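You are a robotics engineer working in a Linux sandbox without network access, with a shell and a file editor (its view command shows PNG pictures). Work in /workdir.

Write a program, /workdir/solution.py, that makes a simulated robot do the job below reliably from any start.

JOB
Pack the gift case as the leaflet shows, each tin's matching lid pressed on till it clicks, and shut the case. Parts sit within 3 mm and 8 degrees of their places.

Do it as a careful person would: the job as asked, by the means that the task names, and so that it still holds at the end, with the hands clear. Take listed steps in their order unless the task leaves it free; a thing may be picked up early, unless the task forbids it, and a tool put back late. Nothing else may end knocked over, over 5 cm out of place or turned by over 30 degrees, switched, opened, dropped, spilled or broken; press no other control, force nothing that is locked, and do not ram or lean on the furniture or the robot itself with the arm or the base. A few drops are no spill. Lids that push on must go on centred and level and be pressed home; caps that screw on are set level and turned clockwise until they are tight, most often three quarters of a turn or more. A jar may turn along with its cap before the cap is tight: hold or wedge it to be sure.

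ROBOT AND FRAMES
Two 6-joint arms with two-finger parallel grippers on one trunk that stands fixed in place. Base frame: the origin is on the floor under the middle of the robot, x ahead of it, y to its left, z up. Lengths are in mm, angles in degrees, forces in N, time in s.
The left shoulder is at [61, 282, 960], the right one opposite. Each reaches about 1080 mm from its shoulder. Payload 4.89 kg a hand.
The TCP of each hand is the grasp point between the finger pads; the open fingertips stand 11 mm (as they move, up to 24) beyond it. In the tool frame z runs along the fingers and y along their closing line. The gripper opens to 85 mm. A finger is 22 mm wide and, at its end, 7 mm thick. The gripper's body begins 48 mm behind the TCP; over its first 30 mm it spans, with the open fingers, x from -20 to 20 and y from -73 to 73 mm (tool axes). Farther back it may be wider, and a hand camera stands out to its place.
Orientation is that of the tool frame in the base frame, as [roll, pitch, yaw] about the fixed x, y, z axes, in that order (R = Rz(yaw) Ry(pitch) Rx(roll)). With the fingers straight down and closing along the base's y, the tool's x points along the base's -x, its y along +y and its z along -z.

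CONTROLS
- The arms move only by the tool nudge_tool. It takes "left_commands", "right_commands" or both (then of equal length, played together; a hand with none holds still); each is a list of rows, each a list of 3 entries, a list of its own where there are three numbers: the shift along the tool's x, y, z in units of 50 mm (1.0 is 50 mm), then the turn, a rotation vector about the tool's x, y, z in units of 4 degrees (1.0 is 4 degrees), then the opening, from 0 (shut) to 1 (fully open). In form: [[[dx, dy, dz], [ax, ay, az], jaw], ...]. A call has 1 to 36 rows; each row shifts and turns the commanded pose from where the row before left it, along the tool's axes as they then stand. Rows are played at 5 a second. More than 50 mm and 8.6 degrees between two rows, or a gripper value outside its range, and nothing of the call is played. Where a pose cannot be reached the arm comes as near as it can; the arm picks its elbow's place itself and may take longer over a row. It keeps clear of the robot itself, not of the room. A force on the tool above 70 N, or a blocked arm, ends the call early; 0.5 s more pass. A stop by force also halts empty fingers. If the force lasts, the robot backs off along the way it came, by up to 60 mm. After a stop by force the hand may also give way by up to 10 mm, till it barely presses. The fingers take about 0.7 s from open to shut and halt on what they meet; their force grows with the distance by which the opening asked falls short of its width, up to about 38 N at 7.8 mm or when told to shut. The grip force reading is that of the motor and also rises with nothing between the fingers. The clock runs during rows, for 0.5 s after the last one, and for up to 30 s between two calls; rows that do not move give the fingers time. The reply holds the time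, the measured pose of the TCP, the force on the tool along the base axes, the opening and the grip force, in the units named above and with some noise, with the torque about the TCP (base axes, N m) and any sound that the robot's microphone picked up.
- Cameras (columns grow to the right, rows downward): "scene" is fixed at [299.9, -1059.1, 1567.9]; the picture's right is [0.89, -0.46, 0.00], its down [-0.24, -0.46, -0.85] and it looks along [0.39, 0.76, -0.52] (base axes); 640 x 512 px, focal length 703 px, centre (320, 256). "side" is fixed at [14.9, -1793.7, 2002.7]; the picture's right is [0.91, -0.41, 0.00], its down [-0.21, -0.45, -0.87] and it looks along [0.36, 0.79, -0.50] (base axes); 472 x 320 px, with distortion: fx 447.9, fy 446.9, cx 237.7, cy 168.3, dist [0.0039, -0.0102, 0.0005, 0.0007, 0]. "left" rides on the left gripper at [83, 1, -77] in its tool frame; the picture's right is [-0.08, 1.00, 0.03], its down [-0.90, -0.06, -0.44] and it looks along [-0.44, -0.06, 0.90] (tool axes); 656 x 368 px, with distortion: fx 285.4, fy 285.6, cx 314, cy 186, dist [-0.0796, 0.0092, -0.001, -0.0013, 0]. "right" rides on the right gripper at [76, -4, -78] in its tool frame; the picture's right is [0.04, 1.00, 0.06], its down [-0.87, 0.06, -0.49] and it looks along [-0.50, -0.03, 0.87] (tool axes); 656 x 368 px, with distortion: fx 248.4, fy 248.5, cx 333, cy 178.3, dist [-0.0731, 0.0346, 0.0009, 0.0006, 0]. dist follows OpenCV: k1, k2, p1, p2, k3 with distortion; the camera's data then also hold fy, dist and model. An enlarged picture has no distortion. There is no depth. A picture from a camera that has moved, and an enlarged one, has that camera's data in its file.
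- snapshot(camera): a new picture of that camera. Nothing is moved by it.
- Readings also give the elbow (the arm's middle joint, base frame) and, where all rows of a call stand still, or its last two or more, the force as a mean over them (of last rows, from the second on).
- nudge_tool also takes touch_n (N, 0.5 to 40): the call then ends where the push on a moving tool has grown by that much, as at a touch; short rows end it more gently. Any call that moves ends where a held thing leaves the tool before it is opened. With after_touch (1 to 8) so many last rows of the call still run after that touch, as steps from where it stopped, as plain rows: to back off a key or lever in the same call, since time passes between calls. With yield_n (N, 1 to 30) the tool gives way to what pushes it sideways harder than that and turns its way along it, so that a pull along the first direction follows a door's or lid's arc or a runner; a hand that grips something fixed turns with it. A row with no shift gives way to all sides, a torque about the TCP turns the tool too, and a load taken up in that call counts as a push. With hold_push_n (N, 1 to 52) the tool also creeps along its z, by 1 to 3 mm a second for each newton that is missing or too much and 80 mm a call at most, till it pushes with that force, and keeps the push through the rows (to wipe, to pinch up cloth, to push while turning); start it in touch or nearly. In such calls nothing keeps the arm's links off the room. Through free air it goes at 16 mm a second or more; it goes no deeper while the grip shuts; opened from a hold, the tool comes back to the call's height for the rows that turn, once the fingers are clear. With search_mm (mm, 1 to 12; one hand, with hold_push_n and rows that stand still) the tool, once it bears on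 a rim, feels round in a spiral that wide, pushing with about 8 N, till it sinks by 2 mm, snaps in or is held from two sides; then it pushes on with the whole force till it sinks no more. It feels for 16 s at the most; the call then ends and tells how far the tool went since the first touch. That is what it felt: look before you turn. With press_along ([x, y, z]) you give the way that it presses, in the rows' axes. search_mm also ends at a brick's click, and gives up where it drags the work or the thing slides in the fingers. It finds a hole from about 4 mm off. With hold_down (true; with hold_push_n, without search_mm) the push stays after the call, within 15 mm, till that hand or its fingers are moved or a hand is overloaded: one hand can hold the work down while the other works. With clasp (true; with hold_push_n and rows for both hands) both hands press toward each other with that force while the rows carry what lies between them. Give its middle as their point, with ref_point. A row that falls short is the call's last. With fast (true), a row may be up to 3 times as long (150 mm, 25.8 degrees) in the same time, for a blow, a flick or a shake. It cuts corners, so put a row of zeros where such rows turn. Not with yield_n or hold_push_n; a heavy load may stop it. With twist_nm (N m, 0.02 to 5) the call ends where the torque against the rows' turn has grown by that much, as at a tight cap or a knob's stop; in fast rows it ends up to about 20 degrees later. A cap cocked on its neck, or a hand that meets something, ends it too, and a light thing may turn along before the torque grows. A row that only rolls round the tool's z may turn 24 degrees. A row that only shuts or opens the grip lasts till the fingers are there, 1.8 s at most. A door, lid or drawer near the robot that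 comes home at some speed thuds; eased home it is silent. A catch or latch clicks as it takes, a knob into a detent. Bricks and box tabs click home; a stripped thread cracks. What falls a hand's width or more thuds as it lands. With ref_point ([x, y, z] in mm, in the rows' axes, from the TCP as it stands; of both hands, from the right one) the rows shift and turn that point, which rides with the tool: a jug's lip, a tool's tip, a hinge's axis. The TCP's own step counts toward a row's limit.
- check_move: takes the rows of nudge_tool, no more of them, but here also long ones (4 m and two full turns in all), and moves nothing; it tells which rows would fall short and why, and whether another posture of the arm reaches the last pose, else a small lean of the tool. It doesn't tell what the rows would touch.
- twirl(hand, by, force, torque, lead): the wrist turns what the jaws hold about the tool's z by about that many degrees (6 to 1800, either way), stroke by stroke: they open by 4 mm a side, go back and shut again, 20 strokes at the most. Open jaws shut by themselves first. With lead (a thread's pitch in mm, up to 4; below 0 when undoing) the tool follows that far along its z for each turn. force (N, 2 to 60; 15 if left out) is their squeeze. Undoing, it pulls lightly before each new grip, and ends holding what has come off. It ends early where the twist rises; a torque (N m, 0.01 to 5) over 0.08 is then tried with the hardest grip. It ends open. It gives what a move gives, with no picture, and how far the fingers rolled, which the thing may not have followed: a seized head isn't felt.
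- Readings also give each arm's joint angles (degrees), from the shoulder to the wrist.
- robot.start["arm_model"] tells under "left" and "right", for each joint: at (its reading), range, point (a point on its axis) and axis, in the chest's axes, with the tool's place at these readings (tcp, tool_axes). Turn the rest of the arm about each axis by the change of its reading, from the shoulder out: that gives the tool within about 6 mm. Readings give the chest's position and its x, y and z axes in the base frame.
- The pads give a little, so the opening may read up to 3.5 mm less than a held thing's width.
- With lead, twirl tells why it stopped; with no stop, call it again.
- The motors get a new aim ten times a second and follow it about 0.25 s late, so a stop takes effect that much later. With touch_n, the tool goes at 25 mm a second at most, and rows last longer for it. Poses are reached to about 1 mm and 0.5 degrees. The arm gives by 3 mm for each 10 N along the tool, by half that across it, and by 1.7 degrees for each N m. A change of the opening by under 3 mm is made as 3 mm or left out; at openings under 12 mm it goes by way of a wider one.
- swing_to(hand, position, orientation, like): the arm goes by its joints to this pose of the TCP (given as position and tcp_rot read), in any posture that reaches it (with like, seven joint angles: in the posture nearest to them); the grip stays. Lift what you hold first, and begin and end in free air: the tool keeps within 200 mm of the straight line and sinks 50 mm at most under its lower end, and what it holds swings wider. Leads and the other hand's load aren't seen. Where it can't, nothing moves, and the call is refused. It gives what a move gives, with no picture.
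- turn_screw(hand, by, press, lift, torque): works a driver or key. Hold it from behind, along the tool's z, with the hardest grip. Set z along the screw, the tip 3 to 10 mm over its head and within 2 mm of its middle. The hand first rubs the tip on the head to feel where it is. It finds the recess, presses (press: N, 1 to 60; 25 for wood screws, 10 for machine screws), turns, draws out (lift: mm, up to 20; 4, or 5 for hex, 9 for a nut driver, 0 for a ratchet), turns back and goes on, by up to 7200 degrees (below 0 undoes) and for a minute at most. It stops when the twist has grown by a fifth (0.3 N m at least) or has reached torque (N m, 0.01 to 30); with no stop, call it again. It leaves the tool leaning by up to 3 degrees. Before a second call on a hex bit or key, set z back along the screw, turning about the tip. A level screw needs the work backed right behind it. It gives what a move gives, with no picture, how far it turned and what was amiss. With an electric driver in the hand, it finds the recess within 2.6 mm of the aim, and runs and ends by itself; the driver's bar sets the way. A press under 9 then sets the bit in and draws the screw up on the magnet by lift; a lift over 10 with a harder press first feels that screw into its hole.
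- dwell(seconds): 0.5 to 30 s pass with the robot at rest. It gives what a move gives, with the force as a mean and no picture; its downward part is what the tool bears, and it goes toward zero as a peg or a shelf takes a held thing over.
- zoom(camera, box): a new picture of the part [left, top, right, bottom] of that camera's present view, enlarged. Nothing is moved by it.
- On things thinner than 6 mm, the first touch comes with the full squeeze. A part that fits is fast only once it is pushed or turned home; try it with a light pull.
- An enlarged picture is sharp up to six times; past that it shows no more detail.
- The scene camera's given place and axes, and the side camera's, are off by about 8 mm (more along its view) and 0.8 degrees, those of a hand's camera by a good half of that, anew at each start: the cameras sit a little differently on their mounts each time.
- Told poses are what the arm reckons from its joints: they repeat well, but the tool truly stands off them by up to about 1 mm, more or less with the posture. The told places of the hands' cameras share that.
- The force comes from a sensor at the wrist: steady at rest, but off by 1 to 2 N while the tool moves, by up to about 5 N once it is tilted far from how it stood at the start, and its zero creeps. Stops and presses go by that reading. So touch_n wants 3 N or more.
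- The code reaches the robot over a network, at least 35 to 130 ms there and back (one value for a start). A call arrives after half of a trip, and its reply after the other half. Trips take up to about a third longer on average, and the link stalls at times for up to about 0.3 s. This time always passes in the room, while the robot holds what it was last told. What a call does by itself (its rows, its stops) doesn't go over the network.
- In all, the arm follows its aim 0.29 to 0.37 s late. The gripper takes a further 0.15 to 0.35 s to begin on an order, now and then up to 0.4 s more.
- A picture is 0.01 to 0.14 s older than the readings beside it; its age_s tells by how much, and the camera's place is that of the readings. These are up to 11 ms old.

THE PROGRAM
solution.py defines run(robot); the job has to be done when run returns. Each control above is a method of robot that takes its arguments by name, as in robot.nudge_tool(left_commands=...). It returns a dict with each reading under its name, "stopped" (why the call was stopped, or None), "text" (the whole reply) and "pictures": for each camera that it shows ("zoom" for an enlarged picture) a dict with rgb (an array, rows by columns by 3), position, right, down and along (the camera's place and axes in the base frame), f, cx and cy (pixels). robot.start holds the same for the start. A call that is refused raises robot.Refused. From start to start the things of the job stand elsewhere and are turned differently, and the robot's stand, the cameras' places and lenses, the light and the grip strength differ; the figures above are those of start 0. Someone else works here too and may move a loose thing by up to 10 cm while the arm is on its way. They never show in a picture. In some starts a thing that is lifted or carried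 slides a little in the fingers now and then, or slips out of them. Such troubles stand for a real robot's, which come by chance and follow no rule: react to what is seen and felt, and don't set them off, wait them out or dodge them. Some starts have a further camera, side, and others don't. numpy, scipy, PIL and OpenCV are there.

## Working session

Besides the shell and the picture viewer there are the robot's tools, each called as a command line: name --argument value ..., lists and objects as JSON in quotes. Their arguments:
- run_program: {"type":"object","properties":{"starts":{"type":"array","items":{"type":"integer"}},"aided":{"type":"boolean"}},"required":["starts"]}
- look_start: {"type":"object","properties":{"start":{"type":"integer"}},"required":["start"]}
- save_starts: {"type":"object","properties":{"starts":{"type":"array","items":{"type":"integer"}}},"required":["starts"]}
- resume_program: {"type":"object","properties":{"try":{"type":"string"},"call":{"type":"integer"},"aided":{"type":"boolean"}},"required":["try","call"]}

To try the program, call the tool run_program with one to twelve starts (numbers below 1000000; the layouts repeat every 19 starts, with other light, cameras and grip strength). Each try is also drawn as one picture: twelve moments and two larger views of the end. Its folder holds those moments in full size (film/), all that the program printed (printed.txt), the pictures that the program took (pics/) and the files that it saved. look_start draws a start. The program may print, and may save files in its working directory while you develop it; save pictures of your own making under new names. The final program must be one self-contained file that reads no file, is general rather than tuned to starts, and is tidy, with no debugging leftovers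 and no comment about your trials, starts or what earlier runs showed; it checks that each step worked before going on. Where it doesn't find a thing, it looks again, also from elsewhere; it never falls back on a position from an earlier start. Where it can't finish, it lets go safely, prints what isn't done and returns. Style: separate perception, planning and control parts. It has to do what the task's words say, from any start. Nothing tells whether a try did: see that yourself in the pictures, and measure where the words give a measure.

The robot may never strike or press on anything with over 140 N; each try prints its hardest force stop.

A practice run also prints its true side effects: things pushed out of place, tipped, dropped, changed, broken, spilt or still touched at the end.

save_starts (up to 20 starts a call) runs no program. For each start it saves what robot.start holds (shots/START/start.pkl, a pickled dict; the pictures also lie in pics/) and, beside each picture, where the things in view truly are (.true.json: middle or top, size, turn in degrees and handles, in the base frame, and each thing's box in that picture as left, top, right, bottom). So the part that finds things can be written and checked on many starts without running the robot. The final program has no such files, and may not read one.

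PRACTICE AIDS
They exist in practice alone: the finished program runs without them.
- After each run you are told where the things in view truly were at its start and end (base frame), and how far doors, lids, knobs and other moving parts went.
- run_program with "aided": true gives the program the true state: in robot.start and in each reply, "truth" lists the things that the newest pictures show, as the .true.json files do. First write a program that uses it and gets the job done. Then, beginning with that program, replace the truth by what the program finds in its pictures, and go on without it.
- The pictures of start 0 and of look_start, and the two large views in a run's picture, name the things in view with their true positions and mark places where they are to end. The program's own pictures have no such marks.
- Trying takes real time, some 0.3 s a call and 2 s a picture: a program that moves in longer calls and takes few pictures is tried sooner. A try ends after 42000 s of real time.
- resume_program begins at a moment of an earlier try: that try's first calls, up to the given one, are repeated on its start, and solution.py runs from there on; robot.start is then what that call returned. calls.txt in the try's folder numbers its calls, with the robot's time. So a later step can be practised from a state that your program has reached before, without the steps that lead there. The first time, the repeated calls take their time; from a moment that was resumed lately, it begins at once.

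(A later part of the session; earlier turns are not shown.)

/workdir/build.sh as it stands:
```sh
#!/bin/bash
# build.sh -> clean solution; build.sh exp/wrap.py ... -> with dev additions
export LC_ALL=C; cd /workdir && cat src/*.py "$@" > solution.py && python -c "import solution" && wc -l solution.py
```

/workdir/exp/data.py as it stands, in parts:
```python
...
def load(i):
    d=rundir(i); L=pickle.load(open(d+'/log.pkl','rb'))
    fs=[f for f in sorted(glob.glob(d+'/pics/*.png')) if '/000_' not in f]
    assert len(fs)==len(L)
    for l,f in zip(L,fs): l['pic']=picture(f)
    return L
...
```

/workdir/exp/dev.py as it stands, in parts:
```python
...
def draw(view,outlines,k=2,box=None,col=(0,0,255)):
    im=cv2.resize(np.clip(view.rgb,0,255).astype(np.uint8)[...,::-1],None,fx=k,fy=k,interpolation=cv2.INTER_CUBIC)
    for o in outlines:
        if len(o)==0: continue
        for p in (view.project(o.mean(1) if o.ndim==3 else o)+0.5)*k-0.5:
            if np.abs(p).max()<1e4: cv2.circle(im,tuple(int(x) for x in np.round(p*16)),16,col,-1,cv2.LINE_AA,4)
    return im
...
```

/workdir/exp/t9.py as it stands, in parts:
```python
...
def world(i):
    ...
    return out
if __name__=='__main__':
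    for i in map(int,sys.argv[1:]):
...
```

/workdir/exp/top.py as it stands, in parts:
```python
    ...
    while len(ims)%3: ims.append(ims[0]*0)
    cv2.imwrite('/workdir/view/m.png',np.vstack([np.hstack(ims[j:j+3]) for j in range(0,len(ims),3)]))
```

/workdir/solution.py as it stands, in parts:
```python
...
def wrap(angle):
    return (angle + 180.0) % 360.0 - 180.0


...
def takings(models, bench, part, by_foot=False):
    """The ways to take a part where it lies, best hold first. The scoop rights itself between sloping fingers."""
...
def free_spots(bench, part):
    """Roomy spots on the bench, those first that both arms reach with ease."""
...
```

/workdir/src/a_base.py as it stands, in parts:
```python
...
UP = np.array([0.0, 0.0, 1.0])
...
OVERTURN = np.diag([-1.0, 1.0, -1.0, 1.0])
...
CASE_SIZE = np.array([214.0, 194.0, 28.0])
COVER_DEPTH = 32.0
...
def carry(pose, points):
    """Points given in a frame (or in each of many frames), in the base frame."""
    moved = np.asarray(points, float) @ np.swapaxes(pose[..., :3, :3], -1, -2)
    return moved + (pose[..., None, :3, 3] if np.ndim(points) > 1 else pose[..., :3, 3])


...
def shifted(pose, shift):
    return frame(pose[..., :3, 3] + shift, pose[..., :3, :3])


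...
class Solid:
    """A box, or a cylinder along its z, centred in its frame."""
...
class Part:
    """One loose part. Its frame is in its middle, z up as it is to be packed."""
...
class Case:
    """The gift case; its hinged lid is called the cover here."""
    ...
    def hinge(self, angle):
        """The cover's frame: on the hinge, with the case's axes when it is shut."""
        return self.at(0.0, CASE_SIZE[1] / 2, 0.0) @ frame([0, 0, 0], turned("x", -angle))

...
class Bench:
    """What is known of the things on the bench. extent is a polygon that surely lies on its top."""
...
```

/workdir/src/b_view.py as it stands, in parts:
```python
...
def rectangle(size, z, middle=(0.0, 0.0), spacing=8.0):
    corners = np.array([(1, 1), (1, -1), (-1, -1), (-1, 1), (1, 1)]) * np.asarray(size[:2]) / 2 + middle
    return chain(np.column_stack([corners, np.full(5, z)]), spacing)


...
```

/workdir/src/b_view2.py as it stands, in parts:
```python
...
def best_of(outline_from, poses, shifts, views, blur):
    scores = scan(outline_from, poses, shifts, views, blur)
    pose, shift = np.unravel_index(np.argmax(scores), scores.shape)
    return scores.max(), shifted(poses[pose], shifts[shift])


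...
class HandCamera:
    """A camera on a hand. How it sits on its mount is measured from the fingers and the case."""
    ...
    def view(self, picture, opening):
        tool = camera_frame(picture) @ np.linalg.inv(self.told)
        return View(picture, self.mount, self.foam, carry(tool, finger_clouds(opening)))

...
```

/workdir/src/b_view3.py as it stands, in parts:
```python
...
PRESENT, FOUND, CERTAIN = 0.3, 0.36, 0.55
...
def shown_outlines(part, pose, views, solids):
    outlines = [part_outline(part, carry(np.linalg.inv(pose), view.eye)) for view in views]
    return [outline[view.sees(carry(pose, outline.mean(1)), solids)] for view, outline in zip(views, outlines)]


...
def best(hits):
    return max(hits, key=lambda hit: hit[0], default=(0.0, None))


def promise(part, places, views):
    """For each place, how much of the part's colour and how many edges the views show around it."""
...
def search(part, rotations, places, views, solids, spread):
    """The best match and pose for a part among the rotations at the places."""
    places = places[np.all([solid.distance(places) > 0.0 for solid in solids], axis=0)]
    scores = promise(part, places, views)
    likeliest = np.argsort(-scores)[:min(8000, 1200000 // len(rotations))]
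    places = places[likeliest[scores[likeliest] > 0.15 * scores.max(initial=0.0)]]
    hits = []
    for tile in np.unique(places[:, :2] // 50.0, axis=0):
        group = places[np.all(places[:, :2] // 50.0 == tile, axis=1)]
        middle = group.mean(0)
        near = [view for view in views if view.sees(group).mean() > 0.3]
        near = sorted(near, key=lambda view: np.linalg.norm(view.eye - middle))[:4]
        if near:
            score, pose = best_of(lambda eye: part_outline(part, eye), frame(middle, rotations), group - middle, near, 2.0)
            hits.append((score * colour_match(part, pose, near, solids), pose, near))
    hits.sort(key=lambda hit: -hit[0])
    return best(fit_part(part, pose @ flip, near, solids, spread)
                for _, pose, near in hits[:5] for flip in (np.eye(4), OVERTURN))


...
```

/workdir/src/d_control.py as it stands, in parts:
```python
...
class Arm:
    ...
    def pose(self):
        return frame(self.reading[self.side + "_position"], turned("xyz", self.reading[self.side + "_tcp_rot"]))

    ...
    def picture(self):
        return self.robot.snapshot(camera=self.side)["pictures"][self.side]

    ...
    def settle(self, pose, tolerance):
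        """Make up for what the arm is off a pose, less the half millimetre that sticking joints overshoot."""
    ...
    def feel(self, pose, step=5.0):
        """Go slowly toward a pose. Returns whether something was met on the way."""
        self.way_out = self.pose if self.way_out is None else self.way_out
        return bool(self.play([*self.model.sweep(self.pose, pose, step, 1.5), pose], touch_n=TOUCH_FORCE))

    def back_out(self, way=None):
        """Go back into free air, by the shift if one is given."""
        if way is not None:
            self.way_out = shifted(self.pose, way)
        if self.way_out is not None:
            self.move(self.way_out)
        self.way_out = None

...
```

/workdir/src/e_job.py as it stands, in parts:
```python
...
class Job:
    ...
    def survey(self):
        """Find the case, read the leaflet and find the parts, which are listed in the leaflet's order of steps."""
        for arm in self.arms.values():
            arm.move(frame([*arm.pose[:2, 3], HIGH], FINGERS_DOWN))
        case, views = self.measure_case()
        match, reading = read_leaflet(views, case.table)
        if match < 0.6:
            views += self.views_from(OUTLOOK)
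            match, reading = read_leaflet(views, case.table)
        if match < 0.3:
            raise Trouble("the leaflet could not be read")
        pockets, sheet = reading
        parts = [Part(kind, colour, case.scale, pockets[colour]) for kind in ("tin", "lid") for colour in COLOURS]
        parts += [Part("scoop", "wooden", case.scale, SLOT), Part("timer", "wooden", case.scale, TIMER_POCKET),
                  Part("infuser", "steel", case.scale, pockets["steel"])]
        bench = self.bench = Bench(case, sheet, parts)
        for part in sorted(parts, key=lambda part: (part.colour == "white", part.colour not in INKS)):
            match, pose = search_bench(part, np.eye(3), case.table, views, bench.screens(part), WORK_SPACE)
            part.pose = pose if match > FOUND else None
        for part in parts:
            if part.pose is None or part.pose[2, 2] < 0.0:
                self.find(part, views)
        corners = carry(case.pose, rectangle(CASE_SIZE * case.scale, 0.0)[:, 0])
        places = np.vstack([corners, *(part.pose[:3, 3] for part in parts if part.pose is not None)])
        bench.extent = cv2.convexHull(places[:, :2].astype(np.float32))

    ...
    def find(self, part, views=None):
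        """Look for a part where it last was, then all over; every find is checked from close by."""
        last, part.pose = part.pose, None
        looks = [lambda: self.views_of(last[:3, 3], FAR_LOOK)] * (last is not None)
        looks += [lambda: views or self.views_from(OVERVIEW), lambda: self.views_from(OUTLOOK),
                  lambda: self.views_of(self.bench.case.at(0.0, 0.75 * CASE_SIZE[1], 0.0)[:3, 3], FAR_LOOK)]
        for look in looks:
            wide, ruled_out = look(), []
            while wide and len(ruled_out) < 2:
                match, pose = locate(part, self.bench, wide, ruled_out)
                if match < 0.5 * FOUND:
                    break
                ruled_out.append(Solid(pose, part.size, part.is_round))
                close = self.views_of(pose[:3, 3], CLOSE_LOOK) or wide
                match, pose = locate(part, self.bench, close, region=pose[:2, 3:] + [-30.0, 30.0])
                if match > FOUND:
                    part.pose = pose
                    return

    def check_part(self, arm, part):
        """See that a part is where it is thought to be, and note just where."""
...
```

```bash
cd /workdir && python - <<'EOF'
s=open('src/d_control.py').read()
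s=s.replace('''    def back_out(self''','''    def insert(self, pose, depth):
        """Lower the load to a pose, lined up before the last depth of the way. Returns whether it rests there."""
        entry = shifted(pose, UP * (depth + 3.0))
        met = self.feel(entry)
        if not met:
            self.settle(entry, 0.45)
            met = self.feel(shifted(pose, -8.0 * UP), 2.5)
        return met and abs(self.pose[2, 3] - pose[2, 3]) < 4.5

    def back_out(self''')
open('src/d_control.py','w').write(s)
s=open('src/e_job.py').read()
s=s.replace('''            part.pose = pose if match > FOUND else None
        for part in parts:
            if part.pose is None or part.pose[2, 2] < 0.0:
''','''            if match > FOUND:
                part.pose = pose if pose[2, 2] > 0.0 else pose @ OVERTURN
        for part in parts:
            if part.pose is None:
''')
open('src/e_job.py','w').write(s)
s=open('src/b_view3.py').read()
s=s.replace('''    scores = promise(part, places, views)
''','''    if not len(places):
        return best([])
    scores = promise(part, places, views)
''').replace("scores.max(initial=0.0)","scores.max()")
open('src/b_view3.py','w').write(s)
EOF
cat > exp/lint.py <<'EOF'
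"""poor man's pyflakes: unknown globals / attributes, unused names, long lines"""
import ast,builtins,glob,re
src=''.join(open(f).read() for f in sorted(glob.glob('/workdir/src/*.py')))
t=ast.parse(src); stores=set(dir(builtins)); loads={}; attrs=set(); defs=set()
for n in ast.walk(t):
    if isinstance(n,ast.Name): (loads.setdefault(n.id,n.lineno) if isinstance(n.ctx,ast.Load) else stores.add(n.id))
    elif isinstance(n,(ast.FunctionDef,ast.ClassDef)): stores.add(n.name); defs.add(n.name)
    elif isinstance(n,ast.arg): stores.add(n.arg)
    elif isinstance(n,ast.alias): stores.add(n.asname or n.name)
    elif isinstance(n,ast.Attribute): (attrs.add(n.attr) if isinstance(n.ctx,ast.Load) else stores.add(n.attr))
print('unknown',[k for k in loads if k not in stores])
print('unused',[k for k in stores-set(dir(builtins)) if k not in loads and k not in attrs and not k.startswith('_')])
print('attr?',sorted({m for m in re.findall(r'\b(?:arm|self|bench|case|job|model|view|part|plan)\.(\w+)',src) if m not in stores}))
print('long',[(l[:50]) for l in src.split('\n') if len(l)>120])
EOF
python exp/lint.py; ./build.sh exp/wrap.py
```

```text
unknown ['trouble']
unused ['run']
attr? []
long ['        places = [np.linalg.inv(view.pose) @ shift', '            score, pose = best_of(lambda eye: part', '            middle = rotations[turn] @ np.append(f', '                return sample(image * view.open, v', '    solids = [*solids, *(replace(solid, pose=moved', '    match, pose = best(fit_part(part, pitched @ np', '    for across, (_, tilt, rotation) in itertools.p', '        parts = [f"the {part} is not packed" for p']
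1783 solution.py
```

run_program --starts '[9,12]' --aided true

```text
start 9: the program ran to its end; ended at 2266 s after 899 calls; force stops 0; side effects: none; picture: runs/013_start9/film.png
truly, at the start (base frame, mm): gift case middle [833.0, 53.0, 744.0], turned 86.0 degrees; gift tin middle [791.0, 319.0, 752.0], turned 179.0 degrees; gift tin middle [720.0, 351.0, 752.0], turned -125.0 degrees; gift tin middle [726.0, 256.0, 752.0], turned 178.0 degrees; gift tin middle [974.0, 222.0, 752.0], turned 67.0 degrees; gift tin middle [872.0, 254.0, 752.0], turned 42.0 degrees; tea infuser middle [949.0, 421.0, 751.0], turned -179.0 degrees; sand timer middle [914.0, 314.0, 754.0], turned 151.0 degrees; bamboo scoop middle [914.0, -264.0, 739.0], turned -105.0 degrees; gift tin lid middle [651.0, -133.0, 736.0], turned 156.0 degrees; gift tin lid middle [914.0, -161.0, 736.0], turned -38.0 degrees; gift tin lid middle [736.0, -261.0, 736.0], turned 130.0 degrees; gift tin lid middle [619.0, -398.0, 736.0], turned 124.0 degrees; gift tin lid middle [754.0, -361.0, 736.0], turned 118.0 degrees; gift case lid middle [686.0, 64.0, 835.0], turned to 110.0 degrees (shut 0.0, open 110.0)
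truly, at the end (base frame, mm): gift case middle [833.0, 56.0, 744.0], turned 86.0 degrees; gift tin middle [770.0, 2.0, 772.0], turned 40.0 degrees; gift tin middle [778.0, 60.0, 758.0], turned 81.0 degrees; gift tin middle [784.0, 122.0, 758.0], turned 25.0 degrees; gift tin middle [835.0, -7.0, 758.0], turned 12.0 degrees; gift tin middle [839.0, 55.0, 758.0], turned 28.0 degrees; tea infuser middle [690.0, -140.0, 751.0], turned -73.0 degrees; sand timer middle [900.0, 119.0, 760.0], turned 135.0 degrees; bamboo scoop middle [892.0, 22.0, 757.0], turned -94.0 degrees; gift tin lid middle [746.0, -24.0, 782.0], turned 154.0 degrees; gift tin lid middle [778.0, 60.0, 777.0], turned 48.0 degrees; gift tin lid middle [784.0, 122.0, 777.0], turned -94.0 degrees; gift tin lid middle [835.0, -7.0, 777.0], turned 179.0 degrees; gift tin lid middle [839.0, 55.0, 777.0], turned -109.0 degrees
truly, parts that move: gift case lid turns from 0 (shut) to 110 (open) degrees: 110 at the start, 76 to 110 on the way, 110 at the end
The green lid: it does not go into its place.
The green lid: it does not go into its place.
The green lid: it does not go into its place.
The green lid: it does not go into its place.
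The green lid: it does not go into its place.
The green lid: no hand can get at it.
The green lid: no hand can get at it.
The green lid: no hand can get at it.
The green lid: no hand can get at it.
The green lid: no hand can get at it.
The green lid: no hand can get at it.
The green lid: no hand can get at it.
The green lid: no hand can get at it.
The green lid: no hand can get at it.
The wooden scoop: it is not where it should be.
The steel infuser: it slipped out of the fingers.
The steel infuser: it slipped out of the fingers.
The steel infuser: it hangs askew in the fingers.
Setting down: it hangs askew in the fingers.
Setting down: it is not where it should be.
The steel infuser: the arm has no free way.
The steel infuser: it is not where it should be.
The steel infuser: it is not where it should be.
The steel infuser: it is not where it should be.
The steel infuser: it is not where it should be.
The steel infuser: it is not where it should be.
The steel infuser: it is not where it should be.
The steel infuser: it is not where it should be.
The steel infuser: it is not where it should be.
The steel infuser: it is not where it should be.
The steel infuser: it is not where it should be.
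The steel infuser: it is not where it should be.
Not done: the green lid is not packed; the steel infuser is not packed; the case is not shut.
calls 899 pics 275 real 2635 cpu 389

start 12: the program ran to its end; ended at 3920 s after 1271 calls; force stops 0; side effects: gift tin black on the floor; picture: runs/013_start12/film.png
truly, at the start (base frame, mm): gift case middle [761.0, -220.0, 755.0], turned 155.0 degrees; gift tin middle [1006.0, -255.0, 763.0], turned 83.0 degrees; gift tin middle [873.0, 62.0, 763.0], turned 56.0 degrees; gift tin middle [759.0, 161.0, 763.0], turned 90.0 degrees; gift tin middle [818.0, -63.0, 763.0], turned 149.0 degrees; gift tin middle [1012.0, 6.0, 763.0], turned 7.0 degrees; tea infuser middle [649.0, -109.0, 763.0], turned 51.0 degrees; sand timer middle [713.0, -31.0, 765.0], turned -174.0 degrees; bamboo scoop middle [690.0, -457.0, 751.0], turned -140.0 degrees; gift tin lid middle [630.0, -303.0, 748.0], turned 87.0 degrees; gift tin lid middle [876.0, -490.0, 748.0], turned 68.0 degrees; gift tin lid middle [541.0, -600.0, 748.0], turned -6.0 degrees; gift tin lid middle [697.0, -553.0, 748.0], turned 10.0 degrees; gift tin lid middle [899.0, -361.0, 748.0], turned 82.0 degrees; gift case lid middle [701.0, -350.0, 844.0], turned to 110.0 degrees (shut 0.0, open 110.0)
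truly, at the end (base frame, mm): gift case middle [761.0, -219.0, 755.0], turned 156.0 degrees; gift tin middle [795.0, -292.0, 769.0], turned -22.0 degrees; gift tin middle [1159.0, 727.0, 28.0], turned 95.0 degrees; gift tin middle [684.0, -242.0, 769.0], turned -5.0 degrees; gift tin middle [820.0, -238.0, 769.0], turned -55.0 degrees; gift tin middle [763.0, -213.0, 769.0], turned -57.0 degrees; tea infuser middle [710.0, -70.0, 763.0], turned 70.0 degrees; sand timer middle [725.0, -135.0, 771.0], turned 172.0 degrees; bamboo scoop middle [812.0, -175.0, 768.0], turned -24.0 degrees; gift tin lid middle [630.0, -303.0, 748.0], turned 87.0 degrees; gift tin lid middle [876.0, -490.0, 748.0], turned 68.0 degrees; gift tin lid middle [684.0, -242.0, 787.0], turned -59.0 degrees; gift tin lid middle [820.0, -238.0, 787.0], turned 47.0 degrees; gift tin lid middle [763.0, -213.0, 787.0], turned 117.0 degrees; gift case lid middle [703.0, -350.0, 844.0], turned to 110.0 degrees (shut 0.0, open 110.0)
truly, parts that move: gift case lid turns from 0 (shut) to 110 (open) degrees: 110 at the start, 76 to 110 on the way, 110 at the end
 it should be.
The red tin: it is not where it should be.
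The green lid: no hand can get at it.
The green lid: no hand can get at it.
The green lid: no hand can get at it.
The green lid: no hand can get at it.
The green lid: no hand can get at it.
The green lid: no hand can get at it.
The green lid: no hand can get at it.
The green lid: no hand can get at it.
The green lid: no hand can get at it.
The green lid: no hand can get at it.
The green lid: no hand can get at it.
The green lid: no hand can get at it.
The green lid: no hand can get at it.
The green lid: no hand can get at it.
The green lid: no hand can get at it.
The green lid: no hand can get at it.
The wooden scoop: it is not where it should be.
The wooden scoop: it is not where it should be.
The wooden scoop: the fingers did not come down round it.
The wooden scoop: the fingers did not come down round it.
The wooden scoop: the fingers did not come down round it.
The wooden scoop: it is not where it should be.
The wooden scoop: it is not where it should be.
The wooden scoop: no hand can get at it.
The wooden scoop: it is not where it should be.
The wooden scoop: it is not where it should be.
The wooden scoop: no hand can get at it.
The wooden scoop: it does not go into its place.
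Setting down: it does not go into its place.
The wooden scoop: it is not where it should be.
The wooden scoop: it is not where it should be.
The wooden scoop: it is not where it should be.
The wooden scoop: it is not where it should be.
The steel infuser: it does not go into its place.
The steel infuser: it is not where it should be.
The steel infuser: it slipped out of the fingers.
The steel infuser: it is not where it should be.
The steel infuser: it is not where it should be.
The steel infuser: it is not where it should be.
The steel infuser: it is not where it should be.
The steel infuser: the fingers did not get hold of it.
The steel infuser: no hand can get at it.
The steel infuser: it is not where it should be.
The steel infuser: it is not where it should be.
The steel infuser: it is not where it should be.
The steel infuser: it is not where it should be.
The steel infuser: it is not where it should be.
The steel infuser: it is not where it should be.
The steel infuser: it is not where it should be.
Not done: the red tin is not packed; the red lid is not packed; the green lid is not packed; the wooden scoop is not packed; the steel infuser is not packed; the case is not shut.
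calls 1271 pics 441 real 4568 cpu 1232
```

```bash
cd /workdir; cat > exp/lg <<'EOF'
#!/bin/bash
# lg RUN FROM N [all]: N lines of a run's log from the first match
f=$(ls -d /workdir/runs/$1)/log.txt
if [ -n "$4" ]; then sed -n "/$2/,\$p" $f | head -$3 | cut -c1-125 | sed 's/stopped in row/stop/; s/  */ /g'; else grep -v '^[0-9/]*     ' $f | sed -n "/$2/,\$p" | head -$3 | cut -c1-135| sed 's/  */ /g'; fi
EOF
chmod +x exp/lg; exp/lg 013_start9 'TAKE green lid' 24 all; echo; exp/lg 013_start9 'TAKE wooden scoop' 32; echo; exp/lg 013_start12 'TAKE red tin' 14 all
```

```text
196/44 TAKE green lid right [ 651.1 -132.8 735.8] [ 10. -10. 0.] way [ 0. 0. 60.2] to [773.9 -3.7 775.6] cost 50
197/44 r 2 [778.7 58.8 829.9] F [0.3 0.3 0.3] w 64.40 
198/44 r 27 [ 653.2 -132.6 815. ] F [ 1. -0.3 1. ] w 64.40 
199/45 seen check_part green lid 0.68 [ 0.4 -0.2 0. ] [0. 0. 0.]
200/45 r 14 touch=6.0 [ 651.4 -133.5 754. ] F [ 0.6 -0.5 1.1] w 64.40 
201/46 seen check_part green lid 0.82 [0. 0. 0.1] [ 0. 0. -0.]
202/46 r 2 [ 651.2 -133.1 754.1] F [ 1.1 -0.4 1.7] w 47.50 
203/46 r 6 [ 651.6 -133.4 814.6] F [ 1.2 -0.2 0.5] w 47.50 
204/46 r 14 [773.3 -3.3 823.9] F [ 0.7 -0.6 1.3] w 47.50 
205/47 hold green lid 0.76 [ 0.3 -0.1 -0.1] [-0. -0.4 -0. ]
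205/47 case 0.68 [-0. 2.3 -0. ] -0.01
206/47 r 5 touch=6.0 [774.2 -1.8 806.2] F [ 0.7 -0.2 1.7] w 47.50 
207/47 r 2 [774.1 -1.9 806.3] F [0.7 0.1 1.3] w 47.50 
208/47 r 2 [774.1 -1.8 806.3] F [ 1.1 -0.1 1.3] w 47.50 
209/47 r 2 [774.3 -0.4 806.1] F [ 1.1 -0.5 1.4] w 47.50 
210/47 r 10 touch=6.0 [774.6 -1.4 803.8] F [0.9 0.3 1.1] w 47.50 stop 4 (right hand): the force on t 
211/47 r 3 [774. -1.2 823.8] F [ 0.7 -0.3 1.3] w 47.50 
212/48 hold green lid 0.77 [-0.1 0.2 -0.2] [-0. 0.1 -0. ]
212/48 case 0.76 [-5. -3.6 0. ] -0.07
213/48 r 21 [774.2 -3.5 823.3] F [-0.2 -0.1 0.7] w 47.50 
214/49 hold green lid 0.76 [-0.9 -0.1 -6.1] [ 0. -1.9 0. ]
214/49 case 0.88 [ 4.7 0.9 -0.1] 0.03
215/49 r 21 [772.1 -4.5 817.7] F [ 1.1 -0.3 1.4] w 47.50 
216/50 hold green lid 0.75 [-0.2 -0.1 -0.3] [-0. 0. -0.]

581/164 TAKE wooden scoop right [ 913.4 -263.5 738.7] [76.3 15. 0. ] way [ 0. 0. 60.4] to [894.7 22.1 757. ] cost 64
586/165 seen check_part wooden scoop 0.57 [ 0.2 -0.3 0.1] [ 0. 0. -0.9]
588/166 seen check_part wooden scoop 0.61 [0.2 0.3 0.1] [ 0. 0. -0.2]
592/167 hold wooden scoop 0.47 [ 0.7 -0.2 -0.9] [ 0.1 -0.1 0.2]
592/167 case 0.73 [-3.3 -0.1 0. ] 0.14
597/168 seen check_part wooden scoop 0.00 [ 0.5 -0.1 0.1] [-0. -0. 0.3]
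597/168 TROUBLE it is not where it should be
602/170 search_bench wooden scoop 0.03 [932.9 345.2 738.9] [ 0. 0. -1.]
602/170 search_anyhow wooden scoop 0.46 [892.3 23. 757.7] [-0. -0.1 1. ]
606/172 search_bench wooden scoop 0.00 False False
606/172 search_anyhow wooden scoop 0.50 [891.9 23.2 757.8] [-0. 0. 1.]
606/172 TAKE wooden timer left [913.9 313.9 753.6] [ 0. -0. 0.] way [ 0. 0. 60.8] to [898.9 118.7 759.8] cost 20
609/173 seen check_part wooden timer 0.55 [ 0.3 0.6 -0. ] [0. 0. 0.]
612/174 seen check_part wooden timer 0.57 [ 0.1 0.1 -0.2] [ 0. 0. -0.]
616/175 hold wooden timer 0.52 [-0.4 -0.2 0.7] [ 0.1 0.1 -0. ]
616/175 case 0.87 [ 1.8 0.8 -0.2] 0.00
624/176 seen check_part wooden timer 0.45 [-1.1 0.5 -0. ] [ 0. 0. -0.]
624/176 TAKE steel infuser left [949.2 421.4 751. ] [10. -0. 0.] way [ 0. 0. 60.3] to [845.4 118. 756.8] cost 33
627/177 seen check_part steel infuser 0.53 [-0.2 0.2 -0. ] [0. 0. 0.1]
630/178 seen check_part steel infuser 0.60 [ 0.3 0.2 -0. ] [ 0. 0. -0.]
633/178 TROUBLE it slipped out of the fingers
638/180 search_bench steel infuser 0.30 [904.3 381.9 751.1] [ 0. 0. -1.]
638/180 search_bench steel infuser 0.36 [848.8 789.4 752. ] [ 1. -0.1 -0. ]
638/180 search_anyhow steel infuser 0.37 [844.6 147.1 782.1] [0. 0.7 0.7]
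642/182 search_bench steel infuser 0.00 [818. 755.4 751.1] [0. 0. 1.]
642/182 search_bench steel infuser 0.00 [817.6 756.5 752. ] [0.3 1. 0. ]
642/182 search_anyhow steel infuser 0.00 False False
642/182 search_bench steel infuser 0.30 [904.3 381.9 751.1] [ 0. 0. -1.]
642/182 search_bench steel infuser 0.30 [549.5 244.5 752. ] [-1. 0.2 0. ]
642/182 search_anyhow steel infuser 0.37 [844.6 147.1 782.1] [0. 0.7 0.7]
647/184 search_bench steel infuser 0.10 [845.2 177.8 751.1] [ 0. 0. -1.]
647/184 search_bench steel infuser 0.15 [875.1 178.9 752. ] [ 0.1 -1. -0. ]

88/25 TAKE red tin right [874.3 62.9 763.8] [20.1 10. 0. ] way [ 0. 0. 58.8] to [ 739. -268.7 769.1] cost 54
89/25 r 2 [ 451.3 -479.7 1081.4] F [0.3 0.2 0.5] w 58.90 
90/25 l 23 [ 449.9 479. 1082.8] F [-0.1 -0.6 -0.2] w 48.80 
91/25 l 2 [ 449.9 480.1 1080.9] F [ 0. -0.4 -0.1] w 48.80 
92/25 r 22 [873.3 62.6 850.8] F [-0.2 -0.5 0.2] w 58.90 
93/26 seen check_part red tin 0.66 [ 0.2 0.3 -0. ] [ 0. 0. -0.]
94/26 r 13 touch=6.0 [873.9 62.9 791.5] F [-0.1 0. 0.4] w 58.90 
95/27 seen check_part red tin 0.63 [ 0.5 -0. -0. ] [0. 0. 0.]
96/27 r 2 [873.9 62.7 791.7] F [-0.1 -0.2 0.3] w 42.50 
97/27 r 6 [873.9 62.6 849.9] F [ 0. -0.2 -0.7] w 42.50 
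98/27 r 19 [850.6 6. 850.3] F [0.3 0.3 0.1] w 34.40 stop 4 (right hand): the held thing thud
98/27 TROUBLE it slipped out of the fingers
99/27 l 2 [ 449.9 480.1 1080.9] F [-0.3 -0.3 0.2] w 84.80 thud
100/27 r 20 [ 450.3 -479.5 1079.7] F [ 0.4 0.1 -0.2] w 34.40 
```

```bash
cd /workdir && grep -v '^[0-9/]*     ' runs/013_start9/log.txt | sed -n '/TAKE white tin/,/TAKE green lid/p' | grep -E 'case|TROUBLE|TAKE' | cut -c1-60 | sed 's/  */ /g' | paste - - ; exp/lg 013_start9 '216.50 hold' 36 | cut -c1-100; exp/lg 013_start9 '630.178' 6 all; exp/lg 013_start12 '98.27 TROU' 12
```

```text
20/8 TAKE white tin left [872.1 254.2 752. ] [ 0. -0. 0.] w	31/11 case 0.91 [ 0.2 0.1 -0.4] -0.02
39/12 TAKE blue tin left [974.8 222.2 752. ] [-0. 5. 0.] w	48/15 case 0.87 [-0.2 -0.3 -0. ] -0.00
55/16 TAKE yellow tin left [726.2 255.8 752. ] [-10. 5. 	64/19 case 0.87 [-0.5 0.9 -0.1] -0.03
72/20 TAKE red tin left [720.1 351.2 751.9] [10. -0. 0.] wa	81/23 case 0.86 [ 0.1 -0. -0.1] 0.04
86/24 TAKE green tin left [791.7 319.1 751.9] [-0. -0. 0.] 	96/27 case 0.77 [ 1.2 1.9 -0.2] -0.14
102/28 TAKE white lid right [ 754.1 -360.4 735.7] [-10. -5	113/31 case 0.78 [-1. -1.9 0.5] -0.08
128/32 TAKE blue lid right [ 619.5 -397.7 735.9] [-10. -0.	138/35 case 0.78 [0.7 0.5 0.1] 0.06
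153/36 TAKE yellow lid right [ 736.3 -260.9 735.8] [ 0. -0.	162/39 case 0.83 [-0.5 -0.1 0.3] 0.04
176/40 TAKE red lid right [ 914.6 -161.4 736. ] [-50. -10. 	185/43 case 0.86 [0.3 0.2 0. ] -0.07
196/44 TAKE green lid right [ 651.1 -132.8 735.8] [ 10. -10	
216/50 hold green lid 0.75 [-0.2 -0.1 -0.3] [-0. 0. -0.]
216/50 case 0.74 [-2.5 -1.2 0. ] 0.00
223/51 hold green lid 0.76 [0.1 0.1 0.3] [ 0. -0.1 0. ]
223/51 case 0.74 [0. 0. 0.] -0.03
228/52 seen check_part green lid 0.72 [ 0.4 -0. 0.2] [ 0. 0. -0.1]
228/52 TAKE green lid right [774.3 -3.6 777.3] [135.5 -10. 0. ] way [ 0. 0. 30.] to [771. -5.2 775.6
231/53 seen check_part green lid 0.70 [-1.2 -0.6 0.2] [ 0. 0. -0.1]
233/54 seen check_part green lid 0.79 [0. 0.4 0.2] [ 0. 0. -0.]
237/55 hold green lid 0.75 [ 0.6 -0. -0.3] [-0. 0.1 -0. ]
237/55 case 0.72 [-5. -0. -0.] 0.01
245/56 hold green lid 0.78 [-0. 0.1 0.4] [-0. -0.4 -0. ]
245/56 case 0.53 [4.7 1.2 0. ] 0.04
253/57 hold green lid 0.75 [ 0. -0. -0.1] [ -0. -11.8 -0. ]
253/57 case 0.75 [-5. -1.2 0. ] -0.01
255/58 hold green lid 0.77 [ 0. 0.2 -0.4] [-0. 0.8 -0. ]
255/58 case 0.71 [8.8 1.7 0.1] -0.04
257/59 hold green lid 0.76 [-0.2 -0.1 0.1] [-0. 0. -0.]
257/59 case 0.83 [-0.1 -0.3 0.1] 0.02
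263/60 hold green lid 0.73 [ 0.3 0. -0.1] [-0. 0.3 -0. ]
263/60 case 0.84 [-0. 0.1 0.1] 0.00
266/60 TROUBLE it does not go into its place
274/62 search_bench green lid 0.00 [1033.4 -764.4 735.9] [ 0. 0. -1.]
274/62 search_bench green lid 0.04 [897.8 306.2 754.5] [0.6 0.8 0. ]
274/62 search_anyhow green lid 0.73 [774.4 -3.6 776.4] [ 0.2 0.1 -1. ]
278/64 search_bench green lid 0.00 False False
278/64 search_bench green lid 0.00 False False
278/64 search_anyhow green lid 0.53 [774.8 -2.8 771.6] [-0.1 -0.3 0.9]
278/64 TAKE green lid right [774.8 -2.8 771.6] [44.1 3.9 7.8] way [ 0. 0. 32.6] to [774.4 -3.7 775.8
281/65 seen check_part green lid 0.47 [0.1 2.7 0. ] [ 0.6 -0.1 -1.5]
284/66 seen check_part green lid 0.48 [ 1.6 -0.1 0. ] [-0.4 0. 1. ]
288/67 hold green lid 0.50 [ 1.6 -0. -0.8] [0. 1.9 0. ]
288/67 case 0.74 [ 1.3 -1.2 0. ] 0.02
292/68 hold green lid 0.58 [ 1.7 -0.2 -5.8] [0.1 9.5 0. ]
292/68 case 0.70 [-1.3 3.4 -0. ] 0.08
294/69 hold green lid 0.60 [ 0.3 -0.1 3.2] [ 0. -12.4 0. ]
294/69 case 0.80 [-0.8 -2.5 -0.1] 0.01
630/178 seen check_part steel infuser 0.60 [ 0.3 0.2 -0. ] [ 0. 0. -0.]
631/178 l 2 [949. 421.3 777.2] F [-0.2 0.2 -0.4] w 43.20 
632/178 l 6 [948.9 421.2 837.4] F [-0.1 0.1 -1.7] w 43.20 
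633/178 l 16 [916.7 327.1 838.7] F [-0.2 0. -0.2] w 35.60 stop 6 (left hand): the held thing 
633/178 TROUBLE it slipped out of the fingers
634/178 l 2 [916.7 327.3 838.5] F [ 0.1 0.4 -1.1] w 84.80 
98/27 TROUBLE it slipped out of the fingers
104/29 search_bench red tin 0.16 [ 876. -486.5 763.6] [0. 0. 1.]
104/29 search_bench red tin 0.15 [ 916.8 -460. 763.6] [-0.1 1. 0. ]
104/29 search_anyhow red tin 0.26 [ 872.7 -454.2 751.4] [ 0. -0.3 -1. ]
110/31 search_bench red tin 0.42 [ 874.5 -488.2 763.6] [ 0. 0. -1.]
110/31 search_bench red tin 0.27 [ 871.9 -485.2 763.6] [-1. -0.1 -0. ]
110/31 search_anyhow red tin 0.49 [ 878.3 -487. 752.2] [ 0.2 0.2 -1. ]
110/31 TAKE red tin right [ 878.3 -487. 752.2] [33.8 46.1 -0.2] way [-22.1 -48. 75.5] to [770. 60. 763.6] cost 106
113/32 seen check_part red tin 0.07 [-6.6 -8.7 -0. ] [ 0.4 -0.1 -1.5]
113/32 TROUBLE it is not where it should be
118/34 search_bench red tin 0.53 [ 874.3 -487.4 763.6] [ 0. 0. -1.]
118/34 search_bench red tin 0.35 [ 873.4 -490.6 763.5] [1. 0.1 0. ]
```

```bash
cd /workdir && cat > exp/rd.py <<'EOF'
"""replay pictures of a logged run"""
from dev import *
import pickle
class Run:
    def __init__(s,name):
        s.d=glob.glob('/workdir/runs/'+name)[0]; s.ev=pickle.load(open(s.d+'/ev.pkl','rb'))
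        s.fs=sorted([f for f in glob.glob(s.d+'/pics/*.png') if '/000_' not in f],key=lambda f:int(f.split('/')[-1].split('_')[0]))
    def get(s,n):
        e=pickle.loads(s.ev[n-1]); pic=data.picture(s.fs[n-1]); cam=HandCamera(pic,e['tool']); cam.told=e['told']; cam.mount[:]=e['mount']; cam.foam[:]=e['foam']
        e['view']=cam.view(pic,e['opening']); e['pic']=pic; b=e['bench']
        if b:
            e['bench']=Bench(Case(**b['case']),Solid(**b['sheet']),[Part(**p) for p in b['parts']],b['extent']); e['P']={str(p):p for p in e['bench'].parts}
        return e
    def lines(s): return open(s.d+'/log.txt').read().split('\n')
def show(ims,cols):
    ims=list(ims); h=max(i.shape[0] for i in ims); w=max(i.shape[1] for i in ims)
    ims=[np.pad(i,((0,h-i.shape[0]),(0,w-i.shape[1]),(0,0))) for i in ims]
    while len(ims)%cols: ims.append(ims[0]*0)
    cv2.imwrite('/workdir/view/m.png',np.vstack([np.hstack(ims[j:j+cols]) for j in range(0,len(ims),cols)]))
if __name__=='__main__':
    r=Run(sys.argv[1]); print(len(r.ev),len(r.fs)); ims=[]
    for n in map(int,sys.argv[3:]):
        im=cv2.imread(r.fs[n-1]); cv2.putText(im,str(n),(5,20),0,.7,(255,0,255),2); ims.append(im)
    show(ims,int(sys.argv[2]))
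EOF
cd exp; python rd.py 013_start9 2 47 48 49 51
```

```text
275 275
```

View /workdir/view/m.png

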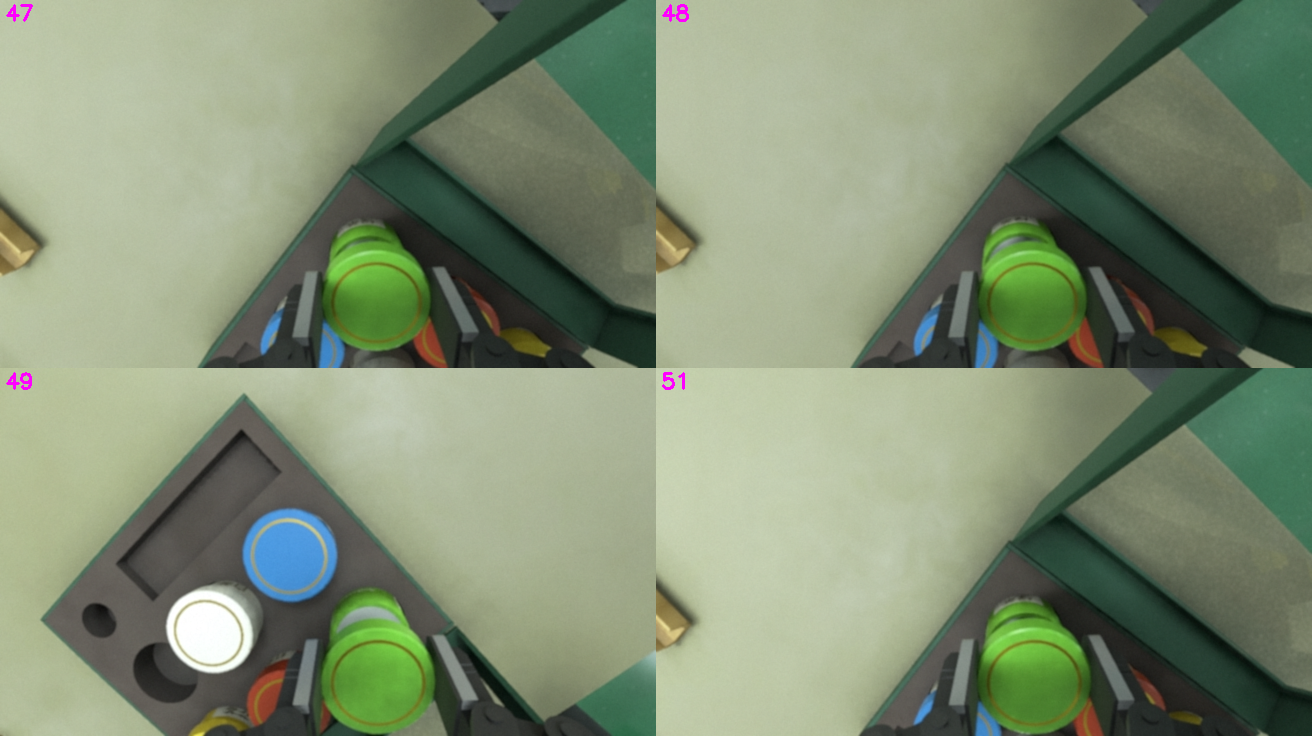

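```bash
cd /workdir/exp; grep -n -B1 'slipped' ../runs/013_start*/log.txt | grep '     ' | cut -c1-150| sed 's/  */ /g'; python - <<'EOF'
from rd import *
a=Run('013_start9'); b=Run('013_start12')
ns=[int(l.split()[0].split('/')[1]) for l in a.lines() if 'slipped' in l]; ms=[int(l.split()[0].split('/')[1]) for l in b.lines() if 'slipped' in l]
show([cv2.imread(a.fs[n]) for n in ns]+[cv2.imread(b.fs[n]) for n in ms],2)
EOF
```

```text
../runs/013_start12/log.txt-115-98/27 r 19 [850.6 6. 850.3] F [0.3 0.3 0.1] w 34.40 stopped in row 4 (right hand): the held thing thud
../runs/013_start12/log.txt-1201-1087/372 r 11 [ 709.9 -123.3 849.2] F [ 0. -1. -0.6] w 31.70 stopped in row 7 (right hand): the held thing 
../runs/013_start9/log.txt-748-633/178 l 16 [916.7 327.1 838.7] F [-0.2 0. -0.2] w 35.60 stopped in row 6 (left hand): the held thing 
../runs/013_start9/log.txt-797-679/196 l 14 [891.2 279.7 837.5] F [ 0.4 0.7 -0.9] w 32.00 stopped in row 5 (left hand): the held thing 
```

View /workdir/view/m.png

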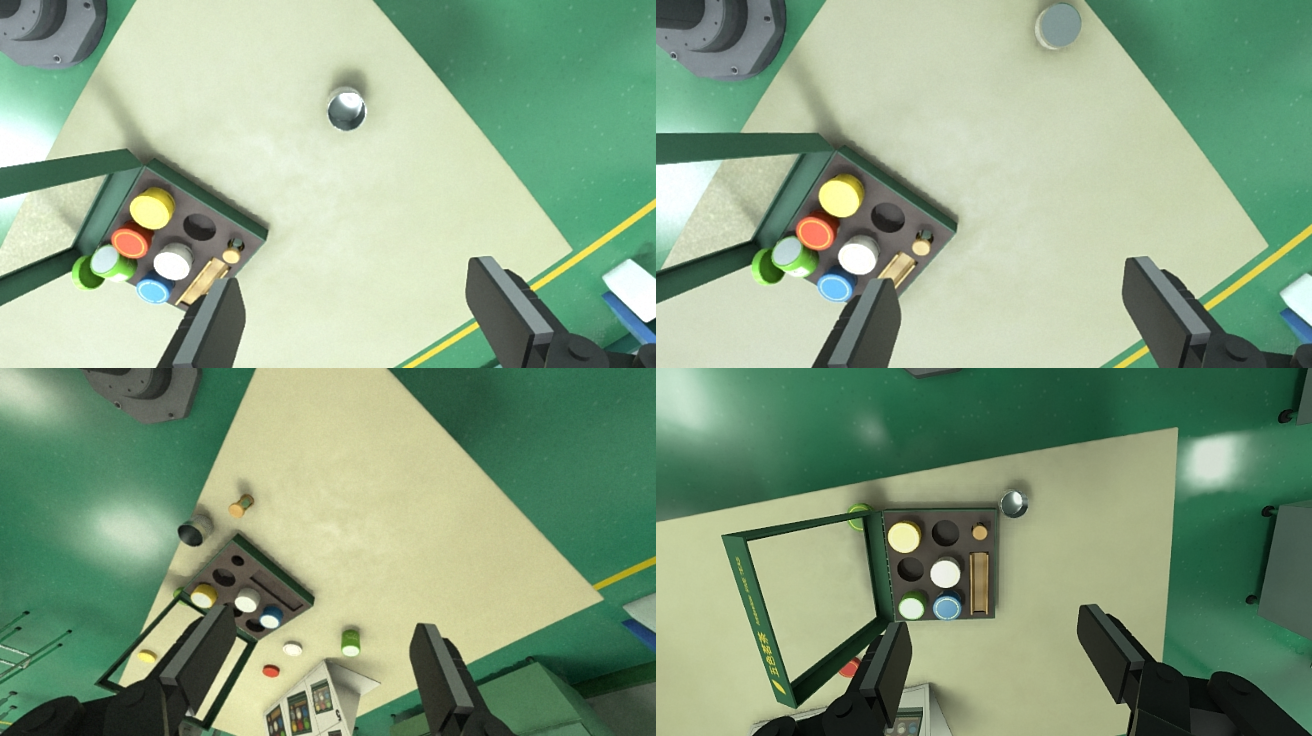

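```bash
cd /workdir
cd exp; ./lg 013_start12 'search_bench green lid' 1; grep -v '^[0-9/]*     ' ../runs/013_start12/log.txt | grep -B3 -A9 -m1 'no hand' | cut -c1-110 | sed 's/  */ /g'; grep -h -B1 'not where' ../runs/013_start*/log.txt | grep seen | awk '{print $4,$5,$6}' | tr '\n' ';'
cat > t10.py <<'EOF'
from rd import *
r=Run('013_start12')
n=[int(l.split()[0].split('/')[1]) for l in r.lines() if 'no hand' in l][0]
e=r.get(n); b=e['bench']; _,models=__import__('t9').world(12)
p=e['P']['green lid']; print(b.case.cover_angle,np.linalg.inv(b.case.pose)@p.pose[:,3], list(free_spots(b,p)))
for a in (82,80,78,76,74,72):
    b.case.cover_angle=a; print(a,[(t.side[0],t.cost,round(t.pick.cost)) for t in takings(models,b,p)][:8])
EOF
python t10.py
```

```text
20/8 search_bench green lid 0.52 [ 631. -303. 748.1] [0. 0. 1.]
187/62 search_bench red tin 0.29 [ 873.8 -487.9 763.6] [-0.7 -0.7 -0. ]
187/62 search_anyhow red tin 0.62 [ 874.9 -489.1 753.1] [ 0.1 0.2 -1. ]
192/63 cover 110.00
192/63 TROUBLE no hand can get at it
197/65 search_bench red tin 0.54 [ 874.5 -487.9 763.6] [ 0. 0. -1.]
197/65 search_bench red tin 0.36 [ 872.8 -489.7 763.5] [ 0.9 -0.3 -0. ]
197/65 search_anyhow red tin 0.65 [ 874.9 -489.9 749.6] [ 0. 0. -1.]
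201/67 search_bench red tin 0.48 [ 874.5 -489.9 763.5] [ 0. 0. -1.]
201/67 search_bench red tin 0.26 [ 872.4 -490.6 763.6] [0.5 0.9 0. ]
201/67 search_anyhow red tin 0.67 [ 878.4 -491.2 753.5] [ 0.2 0.1 -1. ]
201/67 TAKE red tin right [ 878.4 -491.2 753.5] [25.1 51.1 0.2] way [-47.1 21.7 74.1] to [770. 60. 763.
204/68 seen check_part red tin 0.03 [ 1.7 3.5 -0. ] [ 0. -0. -0.]
204/68 TROUBLE it is not where it should be
blue tin 0.00;red tin 0.07;red tin 0.02;red tin 0.18;red tin 0.08;red tin 0.07;red tin 0.03;red tin 0.03;red tin 0.02;red tin 0.03;red tin 0.15;red tin 0.07;red tin 0.02;red tin 0.25;wooden scoop 0.00;wooden scoop 0.30;wooden scoop 0.29;wooden scoop 0.29;wooden scoop 0.28;wooden scoop 0.27;wooden scoop 0.00;wooden scoop 0.28;wooden scoop 0.28;wooden scoop 0.28;steel infuser 0.29;steel infuser 0.21;steel infuser 0.12;steel infuser 0.27;steel infuser 0.13;steel infuser 0.26;steel infuser 0.14;steel infuser 0.23;steel infuser 0.15;steel infuser 0.23;steel infuser 0.12;steel infuser 0.25;wooden scoop 0.00;steel infuser 0.03;steel infuser 0.14;steel infuser 0.12;steel infuser 0.12;steel infuser 0.13;steel infuser 0.11;steel infuser 0.14;steel infuser 0.11;steel infuser 0.13;steel infuser 0.12;steel infuser 0.12;steel infuser 0.15;78.0 [ 83.77 130.09 -20.15   1.  ] [array([770.,  60.]), array([810.,   0.]), array([850.,  60.]), array([850., -60.]), array([890.,   0.]), array([930., -60.]), array([970.,   0.]), array([ 970., -120.]), array([770., -60.]), array([ 890., -120.]), array([ 950., -200.]), array([ 930., -280.])]
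82 [('r', 30.0, 42), ('r', 35.0, 42), ('r', 40.0, 46), ('r', 40.0, 42), ('r', 45.0, 43), ('r', 45.0, 42), ('r', 50.0, 43), ('r', 50.0, 42)]
80 [('r', 30.0, 40), ('r', 35.0, 40), ('r', 40.0, 41), ('r', 40.0, 40), ('r', 45.0, 41), ('r', 45.0, 40), ('r', 50.0, 41), ('r', 50.0, 40)]
78 [('r', 25.0, 43), ('r', 30.0, 38), ('r', 35.0, 38), ('r', 40.0, 39), ('r', 40.0, 38), ('r', 45.0, 39), ('r', 45.0, 38), ('r', 50.0, 39)]
76 [('r', 25.0, 37), ('r', 30.0, 37), ('r', 35.0, 45), ('r', 35.0, 36), ('r', 40.0, 37), ('r', 40.0, 36), ('r', 45.0, 37), ('r', 45.0, 43)]
74 [('r', 25.0, 36), ('r', 30.0, 35), ('r', 35.0, 38), ('r', 35.0, 35), ('r', 40.0, 36), ('r', 40.0, 35), ('r', 45.0, 35), ('r', 45.0, 38)]
72 [('r', 20.0, 43), ('r', 25.0, 34), ('r', 30.0, 33), ('r', 35.0, 35), ('r', 35.0, 34), ('r', 40.0, 35), ('r', 40.0, 34), ('r', 45.0, 34)]
```

```bash
cd /workdir/exp; grep -h ' cover ' ../runs/013_start12/log.txt | awk '{print $1,$3}' | tr '\n' ';'; echo;  grep -h ' cover ' ../runs/013_start9/log.txt | awk '{print $3}' | tr '\n' ';'; echo; grep -h -B1 'not where' ../runs/013_start12/log.txt | grep -E 'seen.*(scoop|infuser)' | awk '{print $1,$5,$6}' | tr '\n' ';'; python - <<'EOF'
from rd import *
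a=Run('013_start9'); b=Run('013_start12')
def first(r,key,k=0):
    L=r.lines(); return [int(l.split()[0].split('/')[1]) for l,m in zip(L,L[1:]) if key in l and 'not where' in m][k]
ims=[]
for r,n,name in [(b,63,None),(b,first(b,'scoop',1),'wooden scoop'),(b,first(b,'infuser',0),'steel infuser'),(a,first(a,'infuser',2),'steel infuser')]:
    e=r.get(n); v=e['view']
    if name: p=e['P'][name]; o=carry(p.pose,shown_outlines(p,p.pose,[v],[])[0])
    else: c=e['bench'].case; o=carry(c.hinge(78),np.concatenate([rectangle(CASE_SIZE, z, (0.0, -CASE_SIZE[1] / 2)) for z in (0.0, COVER_DEPTH)]) * c.scale)
    ims.append(draw(v,[o],1))
show(ims,2)
EOF
```

```text
20/8 110.50;192/63 110.00;242/83 110.50;384/121 110.00;397/126 110.00;410/131 110.50;423/136 110.50;436/141 110.50;449/146 110.50;462/151 110.50;475/156 110.00;488/161 110.00;501/166 110.00;514/171 110.50;527/176 110.00;540/181 110.00;553/186 110.00;566/191 110.00;579/196 110.00;1173/404 110.50;
110.00;110.00;110.00;110.00;110.00;110.00;110.00;110.00;110.00;110.00;
596/200 scoop 0.00;630/214 scoop 0.30;694/238 scoop 0.29;727/251 scoop 0.29;773/271 scoop 0.28;810/285 scoop 0.27;925/326 scoop 0.00;941/332 scoop 0.28;958/338 scoop 0.28;980/346 scoop 0.28;1067/366 infuser 0.29;1102/378 infuser 0.21;1117/383 infuser 0.12;1129/388 infuser 0.27;1142/393 infuser 0.13;1185/409 infuser 0.26;1197/414 infuser 0.14;1213/420 infuser 0.23;1226/425 infuser 0.15;1243/431 infuser 0.23;1256/436 infuser 0.12;1270/441 infuser 0.25;
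```

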